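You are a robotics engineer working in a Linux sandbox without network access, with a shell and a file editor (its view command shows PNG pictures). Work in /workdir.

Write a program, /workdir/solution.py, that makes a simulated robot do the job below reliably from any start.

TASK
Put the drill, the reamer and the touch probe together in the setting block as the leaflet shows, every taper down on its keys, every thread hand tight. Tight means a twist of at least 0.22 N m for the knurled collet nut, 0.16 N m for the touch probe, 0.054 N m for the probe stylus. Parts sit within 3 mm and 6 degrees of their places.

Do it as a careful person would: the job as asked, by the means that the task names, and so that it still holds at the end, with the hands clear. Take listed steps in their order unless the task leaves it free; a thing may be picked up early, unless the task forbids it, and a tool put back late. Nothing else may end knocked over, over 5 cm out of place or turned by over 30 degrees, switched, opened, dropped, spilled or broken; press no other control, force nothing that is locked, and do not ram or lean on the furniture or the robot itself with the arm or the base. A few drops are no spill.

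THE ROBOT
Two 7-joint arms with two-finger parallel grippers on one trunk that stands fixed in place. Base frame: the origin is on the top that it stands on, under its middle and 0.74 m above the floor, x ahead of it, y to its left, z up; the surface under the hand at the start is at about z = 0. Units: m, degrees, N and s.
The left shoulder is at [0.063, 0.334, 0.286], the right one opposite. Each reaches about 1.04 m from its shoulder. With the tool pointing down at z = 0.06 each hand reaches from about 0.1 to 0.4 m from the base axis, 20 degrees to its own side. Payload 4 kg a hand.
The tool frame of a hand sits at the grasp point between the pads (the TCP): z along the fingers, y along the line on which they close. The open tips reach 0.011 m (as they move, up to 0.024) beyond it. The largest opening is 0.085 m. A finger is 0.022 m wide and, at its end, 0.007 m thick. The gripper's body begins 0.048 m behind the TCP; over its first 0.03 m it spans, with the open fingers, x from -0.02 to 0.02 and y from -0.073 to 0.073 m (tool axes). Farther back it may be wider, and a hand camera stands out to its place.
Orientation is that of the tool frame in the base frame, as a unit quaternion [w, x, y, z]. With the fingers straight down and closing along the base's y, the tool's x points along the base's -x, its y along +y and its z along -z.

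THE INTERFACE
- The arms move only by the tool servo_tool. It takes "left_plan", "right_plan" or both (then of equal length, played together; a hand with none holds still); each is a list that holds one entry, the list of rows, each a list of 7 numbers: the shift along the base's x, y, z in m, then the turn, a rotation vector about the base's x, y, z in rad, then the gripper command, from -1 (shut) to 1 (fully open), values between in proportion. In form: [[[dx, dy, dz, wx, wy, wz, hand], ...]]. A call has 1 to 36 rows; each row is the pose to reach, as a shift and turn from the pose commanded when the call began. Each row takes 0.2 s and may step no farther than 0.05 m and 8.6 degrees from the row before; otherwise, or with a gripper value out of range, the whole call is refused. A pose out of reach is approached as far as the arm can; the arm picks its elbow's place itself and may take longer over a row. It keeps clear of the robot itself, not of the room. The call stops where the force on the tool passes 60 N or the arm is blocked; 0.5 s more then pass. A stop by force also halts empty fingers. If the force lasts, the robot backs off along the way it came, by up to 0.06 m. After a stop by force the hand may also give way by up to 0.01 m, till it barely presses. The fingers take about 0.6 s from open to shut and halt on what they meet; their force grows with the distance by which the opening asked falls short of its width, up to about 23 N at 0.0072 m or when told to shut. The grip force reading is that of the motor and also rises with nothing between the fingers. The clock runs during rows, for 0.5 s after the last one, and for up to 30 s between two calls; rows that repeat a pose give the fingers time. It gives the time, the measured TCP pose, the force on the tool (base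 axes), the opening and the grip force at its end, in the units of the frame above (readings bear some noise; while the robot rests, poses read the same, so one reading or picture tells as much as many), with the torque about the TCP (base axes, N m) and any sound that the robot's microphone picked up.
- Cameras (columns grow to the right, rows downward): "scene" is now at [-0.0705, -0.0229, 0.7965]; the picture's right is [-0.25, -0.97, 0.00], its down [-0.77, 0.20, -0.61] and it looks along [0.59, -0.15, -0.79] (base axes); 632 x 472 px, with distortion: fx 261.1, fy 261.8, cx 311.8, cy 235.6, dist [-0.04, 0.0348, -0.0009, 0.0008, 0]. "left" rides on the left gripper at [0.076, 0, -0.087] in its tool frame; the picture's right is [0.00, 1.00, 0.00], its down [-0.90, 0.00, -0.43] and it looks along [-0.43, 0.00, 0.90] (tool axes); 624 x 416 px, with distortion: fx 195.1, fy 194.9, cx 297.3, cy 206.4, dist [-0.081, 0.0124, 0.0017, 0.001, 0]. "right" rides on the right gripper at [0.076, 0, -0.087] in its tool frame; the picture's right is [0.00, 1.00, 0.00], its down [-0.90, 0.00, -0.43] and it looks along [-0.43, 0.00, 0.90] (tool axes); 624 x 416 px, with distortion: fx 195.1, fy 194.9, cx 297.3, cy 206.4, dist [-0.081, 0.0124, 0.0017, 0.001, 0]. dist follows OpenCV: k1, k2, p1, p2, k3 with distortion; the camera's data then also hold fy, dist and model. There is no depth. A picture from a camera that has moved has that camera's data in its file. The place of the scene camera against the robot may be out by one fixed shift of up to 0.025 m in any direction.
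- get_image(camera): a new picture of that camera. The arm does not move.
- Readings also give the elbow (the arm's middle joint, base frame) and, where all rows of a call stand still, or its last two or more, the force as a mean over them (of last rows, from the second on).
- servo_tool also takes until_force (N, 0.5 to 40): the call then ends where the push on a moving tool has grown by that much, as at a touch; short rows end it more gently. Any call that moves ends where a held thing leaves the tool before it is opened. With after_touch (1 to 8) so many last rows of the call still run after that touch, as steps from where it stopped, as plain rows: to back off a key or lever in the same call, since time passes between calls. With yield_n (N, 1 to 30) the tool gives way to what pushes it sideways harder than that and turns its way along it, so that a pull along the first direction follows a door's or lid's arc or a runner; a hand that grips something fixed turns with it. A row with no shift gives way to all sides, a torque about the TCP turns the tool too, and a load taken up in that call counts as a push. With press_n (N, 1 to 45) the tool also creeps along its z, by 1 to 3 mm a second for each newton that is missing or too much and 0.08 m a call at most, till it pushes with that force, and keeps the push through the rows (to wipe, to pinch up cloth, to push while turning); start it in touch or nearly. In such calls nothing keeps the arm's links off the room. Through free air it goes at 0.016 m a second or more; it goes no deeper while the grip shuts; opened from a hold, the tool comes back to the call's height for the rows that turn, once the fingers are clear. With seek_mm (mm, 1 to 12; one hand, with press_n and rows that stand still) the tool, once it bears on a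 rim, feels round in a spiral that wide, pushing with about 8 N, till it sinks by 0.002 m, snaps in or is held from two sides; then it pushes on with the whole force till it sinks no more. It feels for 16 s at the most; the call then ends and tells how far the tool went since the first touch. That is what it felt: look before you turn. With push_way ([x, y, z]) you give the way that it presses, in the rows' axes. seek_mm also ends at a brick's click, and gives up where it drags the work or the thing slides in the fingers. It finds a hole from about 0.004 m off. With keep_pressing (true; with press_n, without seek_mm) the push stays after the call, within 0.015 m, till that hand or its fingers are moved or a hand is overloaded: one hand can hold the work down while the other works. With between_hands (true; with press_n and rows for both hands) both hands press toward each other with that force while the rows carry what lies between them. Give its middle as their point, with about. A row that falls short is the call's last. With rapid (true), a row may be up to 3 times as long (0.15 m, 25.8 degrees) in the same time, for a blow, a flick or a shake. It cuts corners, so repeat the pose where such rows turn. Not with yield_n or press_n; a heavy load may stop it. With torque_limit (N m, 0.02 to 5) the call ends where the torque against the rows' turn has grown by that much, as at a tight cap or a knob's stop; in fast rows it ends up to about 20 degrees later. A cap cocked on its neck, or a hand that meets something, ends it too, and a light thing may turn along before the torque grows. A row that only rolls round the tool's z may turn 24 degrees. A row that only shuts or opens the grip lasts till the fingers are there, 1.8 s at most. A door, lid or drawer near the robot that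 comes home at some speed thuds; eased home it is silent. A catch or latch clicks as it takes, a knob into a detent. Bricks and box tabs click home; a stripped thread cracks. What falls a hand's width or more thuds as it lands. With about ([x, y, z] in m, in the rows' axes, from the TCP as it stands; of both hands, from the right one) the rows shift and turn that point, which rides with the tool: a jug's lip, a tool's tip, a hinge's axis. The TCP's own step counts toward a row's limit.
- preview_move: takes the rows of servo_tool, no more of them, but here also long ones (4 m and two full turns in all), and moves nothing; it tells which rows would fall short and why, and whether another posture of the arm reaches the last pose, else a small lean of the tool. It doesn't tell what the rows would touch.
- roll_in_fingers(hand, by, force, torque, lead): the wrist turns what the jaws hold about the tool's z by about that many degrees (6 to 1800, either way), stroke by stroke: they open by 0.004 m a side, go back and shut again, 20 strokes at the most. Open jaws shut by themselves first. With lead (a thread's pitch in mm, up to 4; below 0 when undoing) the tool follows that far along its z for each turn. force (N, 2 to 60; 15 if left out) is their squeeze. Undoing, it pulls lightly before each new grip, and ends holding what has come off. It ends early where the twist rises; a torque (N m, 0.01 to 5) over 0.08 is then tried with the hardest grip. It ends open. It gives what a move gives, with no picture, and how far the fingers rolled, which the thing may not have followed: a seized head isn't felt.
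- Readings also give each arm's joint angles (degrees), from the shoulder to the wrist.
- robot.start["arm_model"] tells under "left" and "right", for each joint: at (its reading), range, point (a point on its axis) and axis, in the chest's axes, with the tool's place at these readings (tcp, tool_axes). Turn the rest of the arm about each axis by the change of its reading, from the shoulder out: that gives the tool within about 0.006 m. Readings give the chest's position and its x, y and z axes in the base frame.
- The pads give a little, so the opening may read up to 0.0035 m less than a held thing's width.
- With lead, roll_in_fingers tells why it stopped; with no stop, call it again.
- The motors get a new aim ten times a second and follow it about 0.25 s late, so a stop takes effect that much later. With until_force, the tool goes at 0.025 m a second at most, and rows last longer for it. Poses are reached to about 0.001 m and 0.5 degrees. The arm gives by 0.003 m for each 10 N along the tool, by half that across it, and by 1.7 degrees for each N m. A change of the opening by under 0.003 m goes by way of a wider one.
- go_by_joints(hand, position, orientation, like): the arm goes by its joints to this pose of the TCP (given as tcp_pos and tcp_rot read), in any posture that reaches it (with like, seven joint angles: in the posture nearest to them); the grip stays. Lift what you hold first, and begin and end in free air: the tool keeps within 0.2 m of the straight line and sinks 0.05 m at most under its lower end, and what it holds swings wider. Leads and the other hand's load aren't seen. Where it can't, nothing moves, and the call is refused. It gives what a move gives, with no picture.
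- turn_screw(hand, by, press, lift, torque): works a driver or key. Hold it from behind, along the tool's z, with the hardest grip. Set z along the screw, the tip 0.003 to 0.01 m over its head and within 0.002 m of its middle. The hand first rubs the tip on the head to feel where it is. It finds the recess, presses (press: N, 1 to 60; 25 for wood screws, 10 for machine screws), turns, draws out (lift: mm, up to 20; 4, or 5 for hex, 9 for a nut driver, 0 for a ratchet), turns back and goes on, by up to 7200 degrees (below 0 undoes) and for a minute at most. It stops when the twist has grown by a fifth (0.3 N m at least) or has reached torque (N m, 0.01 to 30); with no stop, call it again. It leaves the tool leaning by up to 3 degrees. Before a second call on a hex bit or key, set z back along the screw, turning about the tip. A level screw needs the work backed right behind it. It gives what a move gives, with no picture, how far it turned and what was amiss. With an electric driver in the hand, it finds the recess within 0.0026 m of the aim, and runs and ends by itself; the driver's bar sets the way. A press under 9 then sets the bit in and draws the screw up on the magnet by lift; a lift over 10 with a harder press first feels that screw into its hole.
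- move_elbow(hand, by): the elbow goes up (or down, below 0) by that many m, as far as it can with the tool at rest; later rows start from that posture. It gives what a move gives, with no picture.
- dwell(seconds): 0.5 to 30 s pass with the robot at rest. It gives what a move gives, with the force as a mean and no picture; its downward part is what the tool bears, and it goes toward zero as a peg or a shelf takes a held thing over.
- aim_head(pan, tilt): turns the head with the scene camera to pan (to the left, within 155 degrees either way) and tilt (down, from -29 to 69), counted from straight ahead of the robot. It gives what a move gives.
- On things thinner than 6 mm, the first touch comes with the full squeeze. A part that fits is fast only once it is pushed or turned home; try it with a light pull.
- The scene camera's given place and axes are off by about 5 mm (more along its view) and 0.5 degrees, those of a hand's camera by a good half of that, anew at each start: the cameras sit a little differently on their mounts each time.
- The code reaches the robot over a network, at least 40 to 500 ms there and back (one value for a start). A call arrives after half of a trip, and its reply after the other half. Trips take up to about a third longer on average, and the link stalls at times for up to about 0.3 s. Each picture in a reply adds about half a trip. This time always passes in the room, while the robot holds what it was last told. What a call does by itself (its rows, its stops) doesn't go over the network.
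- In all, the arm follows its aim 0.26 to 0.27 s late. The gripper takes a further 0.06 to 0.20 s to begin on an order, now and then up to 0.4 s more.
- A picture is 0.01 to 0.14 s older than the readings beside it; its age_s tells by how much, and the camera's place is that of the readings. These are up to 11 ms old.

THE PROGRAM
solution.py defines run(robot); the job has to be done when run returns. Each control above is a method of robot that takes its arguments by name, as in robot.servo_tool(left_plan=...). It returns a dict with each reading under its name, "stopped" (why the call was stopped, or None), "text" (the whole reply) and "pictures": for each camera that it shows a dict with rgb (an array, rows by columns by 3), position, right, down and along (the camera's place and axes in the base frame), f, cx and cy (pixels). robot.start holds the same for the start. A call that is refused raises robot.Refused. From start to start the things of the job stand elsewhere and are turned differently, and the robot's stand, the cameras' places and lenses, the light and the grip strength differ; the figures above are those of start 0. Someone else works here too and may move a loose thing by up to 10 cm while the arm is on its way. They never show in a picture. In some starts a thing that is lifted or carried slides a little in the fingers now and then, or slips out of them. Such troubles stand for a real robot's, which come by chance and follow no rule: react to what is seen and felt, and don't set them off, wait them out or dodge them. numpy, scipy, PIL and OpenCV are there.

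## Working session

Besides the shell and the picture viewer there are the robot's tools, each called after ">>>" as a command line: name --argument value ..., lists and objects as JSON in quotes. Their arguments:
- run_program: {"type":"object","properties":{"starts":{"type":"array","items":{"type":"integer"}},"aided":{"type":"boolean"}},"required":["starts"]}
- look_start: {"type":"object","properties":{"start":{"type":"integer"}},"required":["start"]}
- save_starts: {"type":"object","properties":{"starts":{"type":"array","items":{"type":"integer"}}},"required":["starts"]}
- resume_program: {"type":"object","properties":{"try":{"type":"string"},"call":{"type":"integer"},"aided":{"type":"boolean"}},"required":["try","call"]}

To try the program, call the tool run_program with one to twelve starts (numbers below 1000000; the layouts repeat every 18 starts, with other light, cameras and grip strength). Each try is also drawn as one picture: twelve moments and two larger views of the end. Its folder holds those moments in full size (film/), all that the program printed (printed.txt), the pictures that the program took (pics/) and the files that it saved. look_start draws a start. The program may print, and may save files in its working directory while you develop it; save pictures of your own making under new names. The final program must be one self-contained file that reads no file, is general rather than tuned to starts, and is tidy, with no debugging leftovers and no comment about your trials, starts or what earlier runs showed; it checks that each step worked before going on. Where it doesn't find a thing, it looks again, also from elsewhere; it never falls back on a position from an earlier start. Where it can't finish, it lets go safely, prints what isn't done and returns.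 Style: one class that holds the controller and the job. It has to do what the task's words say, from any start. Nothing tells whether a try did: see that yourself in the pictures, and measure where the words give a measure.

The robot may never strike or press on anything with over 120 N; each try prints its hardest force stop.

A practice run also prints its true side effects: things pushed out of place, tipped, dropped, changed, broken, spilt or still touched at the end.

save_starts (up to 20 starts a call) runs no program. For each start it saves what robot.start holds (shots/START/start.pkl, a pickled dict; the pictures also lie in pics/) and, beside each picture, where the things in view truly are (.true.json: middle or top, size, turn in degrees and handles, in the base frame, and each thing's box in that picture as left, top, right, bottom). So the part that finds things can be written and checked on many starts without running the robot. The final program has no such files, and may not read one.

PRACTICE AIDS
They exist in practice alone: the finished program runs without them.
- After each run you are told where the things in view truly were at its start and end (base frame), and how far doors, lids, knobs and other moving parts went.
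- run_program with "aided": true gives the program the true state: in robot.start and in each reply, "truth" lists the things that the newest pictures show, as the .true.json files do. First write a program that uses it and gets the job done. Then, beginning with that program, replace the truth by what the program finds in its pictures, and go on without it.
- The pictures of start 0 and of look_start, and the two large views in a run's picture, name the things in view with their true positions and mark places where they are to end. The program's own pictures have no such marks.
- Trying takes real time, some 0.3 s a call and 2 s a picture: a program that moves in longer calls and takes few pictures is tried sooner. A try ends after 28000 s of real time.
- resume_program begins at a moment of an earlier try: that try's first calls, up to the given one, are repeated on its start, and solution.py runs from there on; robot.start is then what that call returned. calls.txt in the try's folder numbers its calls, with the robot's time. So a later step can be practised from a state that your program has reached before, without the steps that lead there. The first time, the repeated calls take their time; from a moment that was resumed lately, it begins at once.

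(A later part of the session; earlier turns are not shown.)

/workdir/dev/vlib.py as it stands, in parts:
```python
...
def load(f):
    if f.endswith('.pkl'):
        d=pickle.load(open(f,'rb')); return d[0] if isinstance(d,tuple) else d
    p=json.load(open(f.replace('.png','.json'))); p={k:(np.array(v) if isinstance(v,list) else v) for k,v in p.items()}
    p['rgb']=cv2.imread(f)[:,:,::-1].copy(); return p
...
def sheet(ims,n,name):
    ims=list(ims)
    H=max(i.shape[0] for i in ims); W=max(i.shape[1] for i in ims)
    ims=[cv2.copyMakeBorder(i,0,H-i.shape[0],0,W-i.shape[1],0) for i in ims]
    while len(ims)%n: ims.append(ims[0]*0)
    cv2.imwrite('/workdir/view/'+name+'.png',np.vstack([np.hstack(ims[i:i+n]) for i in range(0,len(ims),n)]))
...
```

```bash
cd /workdir/runs; d=$(ls -d 0*_start8 | tail -1); echo $d; grep -v "^left\|^right\|^chest\|^head" $d/printed.txt | cut -c1-330 | sed 's/np.float64//g' | head -75
```

```text
009_start8
   #1 t4.6 r 19r [-127.6, -320.4, -1.2] 120d  -> [223.6, -614.9, 356.1] F[0.2, 0.3, -0.1] Mz0.0 o85.3 q[49, -29, 76, 97, 28, 91, 86] 
   #2 t6.0 l 2r [0.0, 0.0, 0.0] 0d  -> [540.5, 55.0, 326.0] F[0.5, -0.3, 0.2] Mz-0.01 o66.3 q[20, 36, -21, 54, 12, 91, 143] 
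((-0.48962539798259697), np.int64(4), array([ 0.4012,  0.3689,  0.0009,  2.0518, -0.4309,  0.8864,  2.2059]), array([ 0.3366,  0.6602, -0.0877,  2.151 , -0.5811,  0.5204,  2.4287]))
   #3 t8.5 l 8r [-104.5, -130.8, 35.3] 32d  -> [435.5, -73.7, 361.0] F[-1.1, -0.7, 0.3] Mz-0.03 o66.3 q[18, 16, -29, 88, -4, 50, 126] 
   #4 t10.8 l go_by_joints  -> [318.6, 110.1, 151.3] F[0.5, 0.8, 0.1] Mz-0.01 o66.3 q[24, 21, 1, 118, -25, 51, 127] 
   #5 t12.3 l 4r [0.8, -0.2, -109.8] 0d  -> [319.1, 109.3, 41.7] F[0.7, -0.4, 0.0] Mz0.0 o66.3 q[20, 36, -4, 123, -32, 32, 138] 
   #6 t13.5 l 2r [0.3, 0.6, -10.2] 0d  -> [320.1, 110.2, 32.0] F[0.7, 0.3, -0.1] Mz0.02 o66.3 q[19, 38, -5, 123, -34, 30, 140] 
   #7 t14.7 l 2r [-0.7, -0.3, -0.5] 0d  -> [319.3, 108.9, 31.0] F[0.2, 0.4, -0.4] Mz0.01 o66.3 q[20, 38, -5, 123, -33, 30, 139] 
   #8 t15.9 l 2r [0.1, 1.0, 0.5] 0d  -> [320.5, 109.9, 32.2] F[-2.0, 0.1, 0.9] Mz-0.01 o66.3 q[20, 38, -5, 123, -33, 30, 139] 
   #9 t17.1 l 2r [-1.1, 0.0, -0.7] 0d  -> [318.4, 110.4, 30.8] F[-0.5, 0.6, -0.3] Mz-0.01 o66.3 q[19, 38, -5, 123, -33, 30, 139] 
   #10 t19.4 l 2r [0.0, 0.0, 0.0] 0d  -> [318.7, 110.2, 30.9] F[0.0, -0.8, 0.2] Mz-0.01 o45.7 q[19, 38, -5, 123, -33, 30, 139] 
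   #12 t21.6 l 5r [0.0, 0.0, 130.0] 0d  -> [317.9, 111.8, 161.5] F[0.1, 0.0, -5.2] Mz0.0 o45.7 q[23, 20, 1, 117, -24, 52, 126] 
weight [-0.3 -0.3 -4.5]
((1.3329917789434356), np.int64(1), array([ 1.4612,  0.9366, -0.5549,  1.7668,  1.1721,  1.8344,  0.2663]), array([ 1.4887,  1.118 , -0.5057,  1.7448,  1.2191,  1.761 ,  0.1345]))
   #15 t27.3 l go_by_joints  -> [245.3, 152.1, 189.8] F[-0.7, 0.4, -3.9] Mz0.01 o45.7 q[53, 31, -16, 106, 22, 85, 71] 
   #16 t31.1 l go_by_joints  -> [228.6, -50.6, 187.5] F[-0.2, -1.2, -4.3] Mz-0.01 o45.7 q[84, 53, -31, 101, 67, 104, 16] 
R [-0.3286 -0.2594  0.9082 -0.0887  0.9658  0.2438 -0.9403 -0.0004 -0.3403]
   truth collet chuck [0.368, -0.029, 0.023] 119.0 88
   truth collet chuck [0.236, -0.048, 0.168] 62.0 0
   truth probe shank [0.123, 0.211, 0.019] 14.0 74
   #18 t32.9 l 3r [0.0, 0.2, -64.7] 0d  -> [229.5, -50.4, 121.7] F[0.5, 0.2, -4.4] Mz-0.01 o45.7 q[88, 61, -25, 100, 67, 99, 10] 
   #19 t35.8 l 11r [-0.9, 0.0, -30.9] 1d {'until_force': 6} -> [227.9, -49.1, 100.8] F[-0.1, 0.3, -2.9] Mz-0.05 o45.7 q[88, 63, -25, 100, 68, 97, 9] {'stopped': "stopped in row 10 (left hand): the force on the tool changed by as much as was asked; the commanded pose now lies on the row's line, as far along as the tool got", 'sto
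   truth collet chuck [0.368, -0.029, 0.023] 119.0 88
   truth collet chuck [0.235, -0.047, 0.081] 62.0 1
   truth probe shank [0.123, 0.211, 0.019] 14.0 74
   #21 t37.5 l 2r [0.0, 0.0, 0.0] 0d  -> [227.9, -50.2, 100.7] F[0.1, -0.5, -0.3] Mz-0.03 o62.6 q[88, 63, -25, 100, 68, 98, 9] 
   truth collet chuck [0.368, -0.029, 0.023] 119.0 88
   truth collet chuck [0.236, -0.047, 0.079] 61.0 0
   truth probe shank [0.123, 0.211, 0.019] 14.0 74
   #23 t39.1 l 2r [-36.3, -9.8, 43.6] 0d  -> [191.9, -59.9, 143.7] F[-0.1, 0.8, -0.6] Mz0.01 o62.6 q[91, 59, -27, 97, 64, 102, 13] 
   #24 t40.3 l 2r [0.0, 0.0, 50.0] 0d  -> [193.1, -58.6, 193.1] F[0.1, 0.1, -0.6] Mz-0.03 o62.6 q[92, 52, -24, 98, 62, 102, 18] 
   #25 t41.7 l 2r [0.0, 0.0, 0.0] 0d  -> [193.2, -58.6, 193.0] F[-0.2, -0.3, 0.2] Mz-0.03 o52.7 q[92, 52, -24, 98, 62, 103, 18] 
((0.5031019995978839), np.int64(5), array([ 0.7437,  0.4305, -0.544 ,  1.7505,  0.2544,  1.0311,  0.0171]), array([ 1.3356,  0.4657,  0.2835,  1.8632, -0.1702,  0.8359, -2.537 ]))
   #26 t46.0 l 17r [43.2, 9.6, 7.0] 106d  -> [234.9, -48.2, 200.4] F[0.2, -0.6, 0.9] Mz0.02 o52.7 q[44, 24, -29, 101, 13, 59, 2] 
   #28 t47.8 l 3r [1.5, -0.8, -60.4] 0d  -> [237.2, -52.1, 141.7] F[0.7, 0.2, -0.1] Mz0.01 o52.7 q[46, 30, -27, 105, 17, 50, -1] 
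   #29 t49.0 l 2r [-0.8, 3.1, -1.7] 0d  -> [235.8, -47.7, 140.0] F[-0.7, -0.4, 0.1] Mz-0.01 o52.7 q[46, 29, -27, 106, 17, 49, -1] 
   #30 t50.2 l 2r [0.6, -1.3, 0.0] 0d  -> [235.9, -49.9, 140.0] F[0.2, -0.2, 0.4] Mz0.0 o52.7 q[46, 29, -27, 106, 17, 49, -2] 
   #31 t51.4 l 2r [0.5, 0.9, 0.0] 1d  -> [236.8, -47.9, 140.0] F[0.4, 0.3, -0.2] Mz0.01 o52.7 q[46, 29, -27, 106, 17, 49, -1] 
   #32 t52.6 l 2r [-0.4, -1.1, 0.0] 0d  -> [235.8, -48.9, 139.9] F[-0.4, 0.9, 0.3] Mz0.01 o52.7 q[46, 29, -27, 105, 17, 49, -1] 
   #33 t54.1 l 2r [0.0, 0.0, 0.0] 0d  -> [235.9, -48.9, 139.9] F[-1.3, 0.4, 0.3] Mz-0.04 o31.2 q[46, 29, -27, 106, 17, 49, -1] 
   #35 t58.8 l 25r [0.0, 0.0, 0.0] 170d {'press_n': 6, 'torque_limit': 0.15} -> [237.8, -46.8, 133.3] F[1.0, -0.9, -0.4] Mz0.02 o31.2 q[59, 27, -7, 106, 4, 47, -62] {'stopped': 'stopped in row 12 (left hand): the torque grew by the amount asked; the commanded pose is now the measured one', 'stopped in row 12 (left hand)': 'the t
ts allow a turn about the tool's z of: [290.0, -160.0]
stopped in row 12 (left hand): the torque grew by the amount asked; the commanded pose is now the measured one
   truth collet chuck [0.368, -0.029, 0.023] 119.0 88
   truth collet chuck [0.236, -0.046, 0.073] 134.0 1
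   truth probe shank [0.123, 0.211, 0.019] 14.0 74
   #37 t60.6 l 2r [0.0, 0.0, 0.0] 0d  -> [237.7, -46.7, 134.7] F[-0.1, 0.4, 0.7] Mz0.03 o52.1 q[60, 27, -7, 106, 4, 47, -62] 
   truth collet chuck [0.368, -0.029, 0.023] 119.0 88
   truth collet chuck [0.236, -0.046, 0.073] 134.0 0
   truth probe shank [0.123, 0.211, 0.019] 14.0 74
   #39 t62.3 l 3r [0.0, 0.0, 70.0] 0d  -> [238.4, -49.0, 206.2] F[-0.3, -0.4, -0.3] Mz0.02 o52.1 q[59, 21, -8, 100, 3, 59, -61] 
   #40 t63.7 l 2r [0.0, 0.0, 0.0] 0d  -> [238.1, -48.9, 204.7] F[0.4, 0.0, -0.6] Mz0.01 o66.4 q[59, 22, -8, 100, 3, 59, -61] 
((-1.2322152124795513), np.int64(7), array([ 0.5285,  0.7395, -0.0164,  1.434 , -0.4455,  1.292 , -0.8182]), array([ 0.5193,  0.932 , -0.0322,  1.5002, -0.4783,  1.0567, -0.7018]))
   #41 t66.3 l 9r [149.1, 29.7, -53.9] 45d  -> [387.9, -14.5, 151.4] F[-0.5, -0.4, 0.0] Mz0.01 o66.4 q[27, 42, -6, 83, -23, 73, -48] 
   #42 t68.1 l 4r [-0.7, -4.7, -110.6] 0d  -> [387.4, -19.3, 39.7] F[-0.3, -0.8, -0.4] Mz-0.01 o66.4 q[27, 53, -6, 85, -24, 61, -43] 
   #43 t69.3 l 2r [-0.2, 0.1, -8.9] 0d  -> [387.1, -19.7, 30.5] F[-0.4, -0.6, -0.1] Mz0.01 o66.4 q[27, 54, -6, 86, -24, 60, -43] 
   #44 t70.4 l 2r [0.1, 0.5, 0.3] 0d  -> [386.7, -21.0, 30.6] F[-0.5, -0.3, -0.8] Mz0.02 o66.4 q[28, 54, -6, 86, -24, 59, -43] 
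   #45 t71.6 l 2r [0.5, 1.8, 0.2] 0d  -> [387.8, -18.3, 30.7] F[0.5, 0.0, -0.4] Mz-0.01 o66.4 q[27, 54, -6, 86, -24, 60, -43] 
   #46 t72.8 l 2r [-0.6, -0.9, 0.1] 0d  -> [386.8, -19.4, 31.7] F[0.2, -0.4, 0.1] Mz-0.01 o66.4 q[28, 53, -6, 86, -24, 59, -43] 
   #47 t74.9 l 2r [0.0, 0.0, 0.0] 0d  -> [386.9, -19.5, 31.6] F[-0.1, 0.6, 0.2] Mz-0.03 o45.6 q[28, 53, -6, 86, -24, 59, -43] 
   #49 t77.1 l 5r [0.0, 0.0, 130.0] 0d  -> [388.2, -18.6, 161.9] F[-0.1, 0.1, -4.6] Mz-0.01 o45.6 q[28, 42, -5, 81, -22, 74, -50] 
weight [-0.3  0.8 -5.1]
((0.9685699672600174), np.int64(5), array([ 0.5172,  0.6099,  0.0009,  2.1216,  1.5636, -0.9983, -0.4796]), array([ 0.5119,  0.8388, -0.0062,  2.1319,  1.4133, -1.0133, -0.1966]))
   #52 t82.0 l 11r [47.3, -70.9, 117.3] 59d  -> [434.5, -90.5, 279.0] F[-0.3, -0.5, -4.5] Mz0.01 o45.6 q[45, 20, -4, 92, 3, 43, -42] 
   !! go_by_joints it found no way there; nothing moved
   #53 t86.0 l go_by_joints  -> [478.1, -136.6, 338.3] F[-0.3, -0.8, -4.7] Mz-0.01 o45.6 q[31, 17, -16, 110, 51, -5, -43] 
   #54 t90.0 l 16r [-330.8, 44.9, -29.6] 64d  -> [146.9, -92.3, 307.9] F[0.5, -0.9, -4.6] Mz-0.03 o45.6 q[18, 14, -26, 129, 102, -55, -45] 
   #55 t92.1 l go_by_joints  -> [309.7, -111.4, 188.4] F[0.1, 0.2, -3.7] Mz-0.02 o45.6 q[28, 35, -2, 121, 90, -56, -27] 
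   #56 t93.3 l 2r [-0.7, -0.3, 0.8] 0d  -> [308.0, -111.8, 189.7] F[-0.4, -0.2, -5.4] Mz-0.02 o45.6 q[28, 35, -2, 122, 90, -56, -27] 
   #57 t94.5 l 2r [1.0, 0.1, -0.5] 0d  -> [309.0, -112.1, 188.7] F[0.3, 0.8, -5.6] Mz0.02 o45.6 q[28, 35, -2, 121, 90, -56, -27] 
   #58 t95.7 l 2r [-0.0, 0.4, 0.5] 0d  -> [308.9, -111.5, 189.9] F[0.9, 0.5, -4.7] Mz0.02 o45.6 q[28, 35, -2, 122, 90, -56, -27] 
   #59 t96.8 l 2r [0.1, -0.2, -0.7] 0d  -> [308.8, -111.6, 188.7] F[0.4, 0.3, -4.7] Mz-0.01 o45.6 q[28, 35, -2, 122, 90, -56, -27] 
R [-0.1238 -0.9671 -0.2224 -0.4793  0.2545 -0.84    0.8689  0.0026 -0.495 ]
   truth collet chuck [0.307, -0.12, 0.168] 28.0 2
   truth collet chuck [0.236, -0.046, 0.073] 134.0 0
```

```bash
cd /workdir/runs; d=009_start8; grep -v "^left\|^right\|^chest\|^head\|0.236, -0.046\|shank .0.123" $d/printed.txt | sed -n '66,100p' | cut -c1-150 | sed 's/np.float64//g'; cd ../dev; python3 -c "
from vlib import *
d='../runs/009_start8/'
L=lambda n:load(d+n+'.pkl')['rgb'][60:360,150:450,::-1]
sheet([cv2.resize(L(a+b),None,fx=1.25,fy=1.25) for a in 'ABC' for b in 'bcegi'],5,'a')
"
```

```text
R [-0.1238 -0.9671 -0.2224 -0.4793  0.2545 -0.84    0.8689  0.0026 -0.495 ]
   truth collet chuck [0.307, -0.12, 0.168] 28.0 2
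   #61 t98.6 l 3r [0.2, -0.1, -64.5] 0d  -> [310.3, -112.2, 126.2] F[0.5, 0.5, -3.6] Mz0.0 o45.6 q[27, 45, -3, 122, 84, -56, -15] 
   #62 t100.9 l 12r [-1.3, 0.5, -34.0] 0d {'until_force': 6} -> [309.0, -110.9, 106.3] F[0.6, 2.5, -4.6] Mz-0.01 o45.6 q[28, 48, -2, 122, 82, -56, -12
   truth collet chuck [0.307, -0.119, 0.086] 28.0 0
   #64 t102.9 l 2r [0.0, 0.0, 0.0] 0d  -> [308.3, -113.1, 107.4] F[-1.3, -1.0, 0.0] Mz-0.01 o62.5 q[28, 48, -2, 122, 81, -56, -12] 
   truth collet chuck [0.307, -0.117, 0.079] 29.0 0
   #66 t104.7 l 3r [8.9, 33.6, 49.8] 0d  -> [317.6, -77.4, 156.0] F[0.1, -0.1, 0.0] Mz-0.03 o62.5 q[24, 39, -1, 124, 91, -58, -20] 
   #67 t105.9 l 2r [0.0, 0.0, 50.0] 0d  -> [318.7, -77.6, 206.1] F[-0.9, 0.4, 0.6] Mz-0.01 o62.5 q[23, 32, -1, 122, 96, -59, -30] 
   #68 t107.5 l 2r [0.0, 0.0, 0.0] 0d  -> [318.8, -77.7, 205.8] F[0.5, 0.2, -0.2] Mz0.02 o52.3 q[23, 32, -1, 122, 96, -59, -30] 
((1.0747654930912292), np.int64(15), array([ 1.4737,  0.6345,  0.696 ,  1.4463,  2.7234, -1.2118,  0.3208]), array([ 1.7272,  0.987 ,  1.329
   #69 t110.3 l go_by_joints  -> [282.9, -100.7, 216.0] F[0.9, -0.3, 0.5] Mz0.01 o52.3 q[53, 29, 18, 98, 130, -68, -13] 
   #70 t112.8 l go_by_joints  -> [307.4, -120.7, 199.9] F[-0.7, -0.3, -0.6] Mz-0.02 o52.3 q[84, 36, 39, 82, 157, -70, 18] 
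   #72 t114.4 l 2r [-0.5, 0.7, -59.9] 0d  -> [305.5, -118.8, 138.5] F[0.2, 0.7, -0.2] Mz-0.03 o52.3 q[83, 40, 36, 88, 154, -60, 21] 
   #73 t115.6 l 2r [1.4, -1.2, 1.5] 0d  -> [306.2, -120.0, 140.8] F[-0.4, 0.4, -0.1] Mz0.01 o52.3 q[83, 40, 37, 88, 154, -60, 21] 
   #74 t116.8 l 2r [0.7, 0.0, -0.8] 0d  -> [307.5, -119.8, 139.9] F[-1.0, -0.2, 0.2] Mz-0.02 o52.3 q[83, 40, 37, 88, 154, -61, 20] 
   #75 t118.0 l 2r [-0.6, -0.2, 0.1] 0d  -> [307.5, -119.8, 140.0] F[-0.8, 0.5, -0.1] Mz-0.01 o52.3 q[83, 40, 37, 88, 154, -61, 20] 
   #76 t119.2 l 2r [-0.6, -0.2, 0.0] 0d  -> [307.5, -120.9, 141.0] F[0.3, -0.4, 0.0] Mz0.02 o52.3 q[83, 40, 37, 88, 154, -61, 21] 
   #77 t120.6 l 2r [0.0, 0.0, 0.0] 0d  -> [307.3, -120.6, 141.2] F[0.9, 1.2, -0.5] Mz0.01 o31.7 q[83, 40, 37, 88, 154, -60, 20] 
   #79 t127.2 l 25r [0.0, 0.0, 0.0] 170d {'press_n': 6, 'torque_limit': 0.15} -> [307.4, -118.8, 139.7] F[0.8, 1.1, 0.7] Mz0.05 o30.6 q[95, 49, 62, 88
ts allow a turn about the tool's z of: [280.0, -110.0]
stopped in row 17 (left hand): the torque grew by the amount asked; the commanded pose is now the measured one
   truth collet chuck [0.307, -0.118, 0.079] 128.0 4
   #81 t129.0 l 2r [0.0, 0.0, 0.0] 0d  -> [307.4, -118.8, 139.7] F[-0.3, 0.0, -0.4] Mz0.01 o51.6 q[95, 49, 62, 88, 135, -71, -75] 
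   truth collet chuck [0.306, -0.117, 0.078] 130.0 4
   #83 t130.9 l 3r [0.0, 0.0, 70.0] 0d  -> [308.0, -119.3, 210.7] F[0.0, 0.2, -0.1] Mz-0.02 o51.6 q[96, 44, 65, 82, 140, -79, -78] 
   #84 t136.2 l go_by_joints  -> [51.5, 157.6, 352.2] F[-0.5, -0.5, 0.7] Mz0.03 o51.6 q[57, -18, -14, 112, 169, -90, -44] 
   #85 t163.1 l go_by_joints  -> [-653.0, 573.0, 842.2] F[-0.4, -0.3, -0.7] Mz0.01 o51.6 q[-175, 35, 0, 50, -134, 52, -9] 
   #86 t173.5 l go_by_joints  -> [-308.0, 784.8, 446.8] F[1.2, -0.9, -0.7] Mz-0.05 o51.6 q[-11, -39, 82, 82, 46, 62, -77] 
   #87 t176.5 l 11r [202.9, -169.1, -86.8] 40d  -> [-108.4, 615.4, 361.4] F[0.3, -0.2, -0.4] Mz0.02 o51.6 q[-12, -26, 78, 96, 26, 90, -91] 
   #88 t177.9 r 2r [0.0, 0.0, 0.0] 0d  -> [224.0, -614.7, 356.0] F[-0.3, 0.4, -0.4] Mz-0.01 o65.9 q[49, -29, 76, 97, 28, 91, 86] 
((0.7371248993850266), np.int64(5), array([ 1.0386,  0.706 , -0.6724,  1.529 , -2.651 , -0.9973, -0.1468]), array([ 1.1038,  0.8758, -0.5508
   #89 t181.4 r 12r [95.5, 3.8, 31.0] 67d  -> [318.8, -612.5, 387.0] F[0.6, 0.9, 0.4] Mz0.0 o65.9 q[35, -60, 71, 112, 7, 50, 75] 
   #90 t198.0 r go_by_joints  -> [120.7, 50.7, 211.0] F[0.4, 0.0, -0.2] Mz0.03 o65.9 q[47, 44, -46, 82, -168, -89, -12] 
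   #91 t200.4 r 8r [4.6, 140.4, -57.7] 36d  -> [124.6, 192.2, 152.6] F[-0.8, 0.0, -0.1] Mz0.03 o66.4 q[55, 44, -48, 87, -144, -61, -14] 
```

View /workdir/view/a.png

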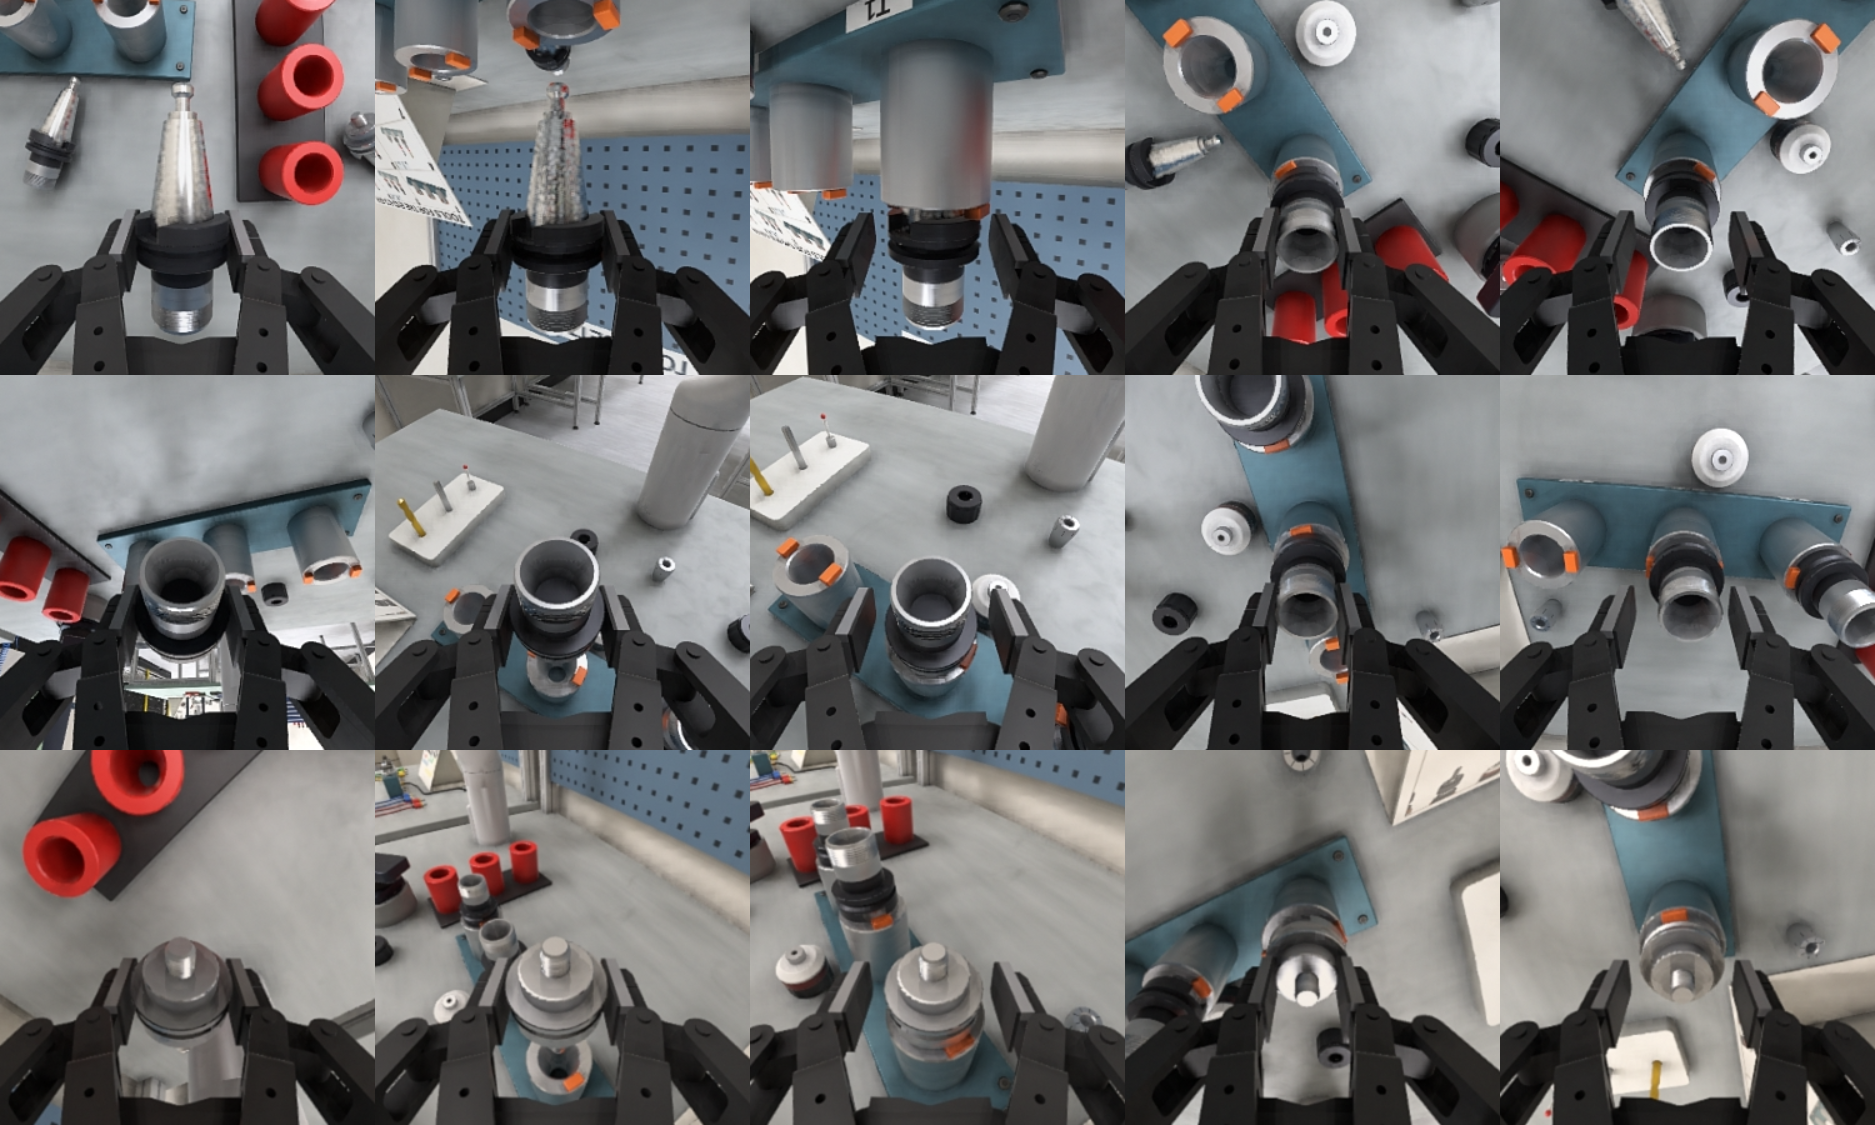

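```bash
cd /workdir; ls; ls dev; wc -l dev/*.py; cat dev/a_geom.py
```

```text
dev
pics
runs
shots
solution.py
start0
view
a_geom.py
b_parts.py
c_motion.py
dbg.py
e1.py
e2.py
e3.py
e4.py
e5.py
fake.py
k1.py
k2.py
vlib.py
xlib.py
  217 dev/a_geom.py
   42 dev/b_parts.py
  273 dev/c_motion.py
   21 dev/dbg.py
   11 dev/e1.py
   13 dev/e2.py
   21 dev/e3.py
   35 dev/e4.py
   77 dev/e5.py
   27 dev/fake.py
   14 dev/k1.py
    9 dev/k2.py
   45 dev/vlib.py
   58 dev/xlib.py
  863 total
"""Assembles a drill, a reamer and a touch probe in the setting block."""
from types import SimpleNamespace as Thing

import cv2
import numpy as np
from scipy import ndimage
from scipy.optimize import least_squares
from scipy.spatial.transform import Rotation

HANDS = ("left", "right")
OTHER = {"left": "right", "right": "left"}
X, Y, UP = np.eye(3)
DOWN = np.diag([-1.0, 1.0, -1.0])
MM = 0.001
FULL_OPENING = 0.085
CAMERA = np.array([0.076, 0.0, -0.087])


def unit(v):
    return v / np.maximum(np.linalg.norm(v, axis=-1, keepdims=True), 1e-12)


def norm(v):
    return np.linalg.norm(v, axis=-1)


def spin(axis, angle):
    """Rotation matrices about one unit axis, by an angle or an array of angles (rad)."""
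    k = np.array([[0, -axis[2], axis[1]], [axis[2], 0, -axis[0]], [-axis[1], axis[0], 0]])
    angle = np.asarray(angle, float)[..., None, None]
    return np.eye(3) + np.sin(angle) * k + (1 - np.cos(angle)) * (k @ k)


def turn(axis, degrees):
    return spin(axis, np.radians(degrees))


def from_rotvec(w):
    return Rotation.from_rotvec(w).as_matrix()


def to_rotvec(rot):
    return Rotation.from_matrix(rot).as_rotvec()


def heading(degrees):
    return turn(UP, degrees) @ X


def bearing(v):
    return np.degrees(np.arctan2(v[1], v[0]))


def angle_between(a, b):
    return np.degrees(np.arccos(np.clip(np.sum(unit(a) * unit(b), -1), -1, 1)))


def wrap(angle):
    return (angle + np.pi) % (2 * np.pi) - np.pi


def across(axis):
    """Two unit vectors square to an axis; the first is level."""
    a = np.cross(UP, axis)
    a = unit(a) if norm(a) > 1e-6 else X
    return a, np.cross(axis, a)


def swing(a, b):
    """The shortest rotation that takes unit vector a to b."""
    w = np.cross(a, b)
    return spin(unit(w) if norm(w) > 1e-9 else across(a)[0], np.arctan2(norm(w), a @ b))


def at_height(p, z):
    return np.array([p[0], p[1], z])


def tip_reach(opening):
    """How far the finger tips stand beyond the TCP at an opening."""
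    lean = (opening / 2 - 0.0049) / 0.0572
    return min(0.024, 0.011 + 0.0572 * (np.sqrt(1 - lean ** 2) - 0.754))


def hand_spheres(opening):
    """Gripper, camera and wrist as spheres (x, y, z, radius) in the tool frame."""
    tip, half = tip_reach(opening), opening / 2
    finger = [(x, half + y, tip, 0) for x in (-0.011, 0.011) for y in (0, 0.007)]
    finger += [(x, half + 0.0035, tip - 0.0035, 0.0035) for x in (-0.008, 0, 0.008)]
    finger += [(x, half + 0.0065, tip - z, 0.0067) for x in (-0.0055, 0.0055) for z in (0.011, 0.019, 0.027, 0.035)]
    finger += [(x, half + y, tip - 0.049, 0.0105) for x in (-0.009, 0.009) for y in (0.011, 0.021)]
    knuckle, root = np.array([half + 0.023, tip - 0.05]), np.array([0.062, tip - 0.098])
    finger += [(x, *(knuckle + s * (root - knuckle)), 0.012) for x in (-0.005, 0.005) for s in (0.3, 0.65, 1.0)]
    body = [(0, y, -0.068, 0.021) for y in (-0.022, 0, 0.022)]
    body += [(0, y, -0.09, 0.023) for y in (-0.025, 0.025)]
    body += [(0, 0, -z, 0.042) for z in (0.125, 0.16, 0.195, 0.23)]
    body += [(0.081, 0, -0.099, 0.025), (0.05, 0, -0.115, 0.018), (-0.045, 0, -0.098, 0.021)]
    body += [(0.06, y, -0.155, 0.023) for y in (-0.028, 0, 0.028)]
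    return np.array(finger + [(x, -y, z, r) for x, y, z, r in finger] + body)


def box(centre, rot, half):
    return ("box", np.asarray(centre, float), rot, np.asarray(half, float))


def rod(a, b, radius):
    a, b = np.asarray(a, float), np.asarray(b, float)
    return ("rod", (a + b) / 2, unit(b - a), np.array([radius, norm(b - a) / 2]))


def solid_distance(solid, points):
    """Signed distance of points from a box or a cylinder."""
    kind, centre, frame, half = solid
    d = points - centre
    if kind == "box":
        out = np.abs(d @ frame) - half
    else:
        h = d @ frame
        out = np.stack([np.sqrt(np.maximum(np.sum(d * d, -1) - h * h, 0)), np.abs(h)], -1) - half
    return norm(np.maximum(out, 0)) + np.minimum(out.max(-1), 0)


def clearance(spheres, solids, limit=0.06):
    """Least gap, up to a limit, between each set of spheres (..., n, 4) and the solids."""
    flat = spheres.reshape(-1, 4)
    gap = np.full(len(flat), limit)
    for solid in solids:
        reach = norm(solid[3]) + limit + flat[:, 3]
        d = flat[:, :3] - solid[1]
        near = np.flatnonzero(np.einsum("ij,ij->i", d, d) < reach * reach)
        if len(near):
            gap[near] = np.minimum(gap[near], solid_distance(solid, flat[near, :3]) - flat[near, 3])
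    return gap.reshape(spheres.shape[:-1]).min(-1)


def placed(spheres, pos, rot):
    """Spheres of the tool frame carried to one or many poses."""
    centres = np.einsum("...ij,nj->...ni", rot, spheres[:, :3]) + np.asarray(pos)[..., None, :]
    return np.concatenate([centres, np.broadcast_to(spheres[:, 3:], centres.shape[:-1] + (1,))], -1)


# ---------------------------------------------------------------- arm kinematics

def forward(arm, q):
    """Joint points, joint axes, TCP and tool axes for joint angles (..., 7) in rad."""
    q = np.asarray(q, float) - arm.at
    rot, shift = np.broadcast_to(np.eye(3), q.shape[:-1] + (3, 3)), np.zeros(q.shape[:-1] + (3,))
    points, axes = [], []
    for i in range(7):
        points.append(rot @ arm.points[i] + shift)
        axes.append(rot @ arm.axes[i])
        rot = rot @ spin(arm.axes[i], q[..., i])
        shift = points[-1] - rot @ arm.points[i]
    return np.stack(points, -2), np.stack(axes, -2), rot @ arm.tcp + shift, rot @ arm.tool


def make_arm(model, chest):
    arm = Thing(at=np.radians(model["at"]), limits=np.radians(model["range"]), points=model["point"] + chest,
                axes=unit(np.array(model["axis"])), tcp=model["tcp"] + chest,
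                tool=Rotation.from_matrix(np.transpose(model["tool_axes"])).as_matrix())
    arm.points, arm.axes, arm.tcp, arm.tool = forward(arm, np.zeros(7))
    arm.at = np.zeros(7)
    arm.signs = np.sign(arm.axes.sum(1))
    arm.shoulder = at_height(arm.points[0], arm.points[1, 2])
    arm.upper, arm.fore, arm.hand = np.diff([*arm.points[[1, 3, 5], 2], arm.tcp[2]])
    return arm


def refine(arm, q, pos, rot, steps=4):
    """Newton steps from joint angles q toward a tool pose; returns the angles and what is missing."""
    for step in range(steps + 1):
        points, axes, tcp, tool = forward(arm, q)
        twist = np.cross(np.swapaxes(tool, -1, -2), np.swapaxes(rot, -1, -2)).sum(-2) / 2
        error = np.concatenate([pos - tcp, 0.2 * twist], -1)
        if step < steps:
            jac = np.concatenate([np.cross(axes, tcp[..., None, :] - points), 0.2 * axes], -1)
            square = np.swapaxes(jac, -1, -2) @ jac + 1e-5 * np.eye(6)
            q = q + np.clip((jac @ np.linalg.solve(square, error[..., None]))[..., 0], -0.4, 0.4)
    return q, norm(error)


def postures(arm, pos, rot, swivels):
    """Rough joint angles (poses, postures, 7) for tool poses: each elbow swivel with both wrist bends."""
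    def euler(r, sign):
        return np.stack([np.arctan2(sign * r[..., 1, 2], sign * r[..., 0, 2]),
                         sign * np.arccos(np.clip(r[..., 2, 2], -1, 1)),
                         np.arctan2(sign * r[..., 2, 1], -sign * r[..., 2, 0])], -1)

    line = pos - arm.hand * rot[:, :, 2] - arm.shoulder
    span, line = norm(line), unit(line)
    bend = np.arccos(np.clip((span ** 2 - arm.upper ** 2 - arm.fore ** 2) / (2 * arm.upper * arm.fore), -1, 1))
    rise = np.arctan2(arm.fore * np.sin(bend), arm.upper + arm.fore * np.cos(bend))[:, None, None]
    side = unit(np.cross(UP, line))[:, None]
    top = np.cross(line[:, None], side)
    swivels = np.radians(swivels)[None, :, None]
    out = np.cos(swivels) * top + np.sin(swivels) * side
    upper = np.cos(rise) * line[:, None] + np.sin(rise) * out
    hinge = np.cross(out, line[:, None])
    frame = np.stack([np.cross(hinge, upper), hinge, upper], -1)
    wrist = np.swapaxes(frame @ spin(Y, bend)[:, None], -1, -2) @ (rot @ arm.tool.T)[:, None]
    bends = np.broadcast_to(bend[:, None, None], frame.shape[:2] + (1,))
    return np.concatenate([np.concatenate([euler(frame, s), bends, euler(wrist, w)], -1)
                           for s in (1, -1) for w in (1, -1)], 1) * arm.signs


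def limit_room(arm, q):
    return np.minimum(q - arm.limits[:, 0], arm.limits[:, 1] - q)


def link_spheres(points):
    """Upper arm, forearm and wrist as spheres, from the joint points."""
    rows = []
    for a, b, radius, count in ((1, 3, 0.056, 8), (3, 5, 0.05, 7), (5, 6, 0.046, 3)):
        for s in np.linspace(0, 1, count) if a < 5 else (0.25, 0.5):
            centre = points[..., a, :] * (1 - s) + points[..., b, :] * s
            rows.append(np.concatenate([centre, np.full(centre.shape[:-1] + (1,), radius)], -1))
    return np.stack(rows, -2)
```

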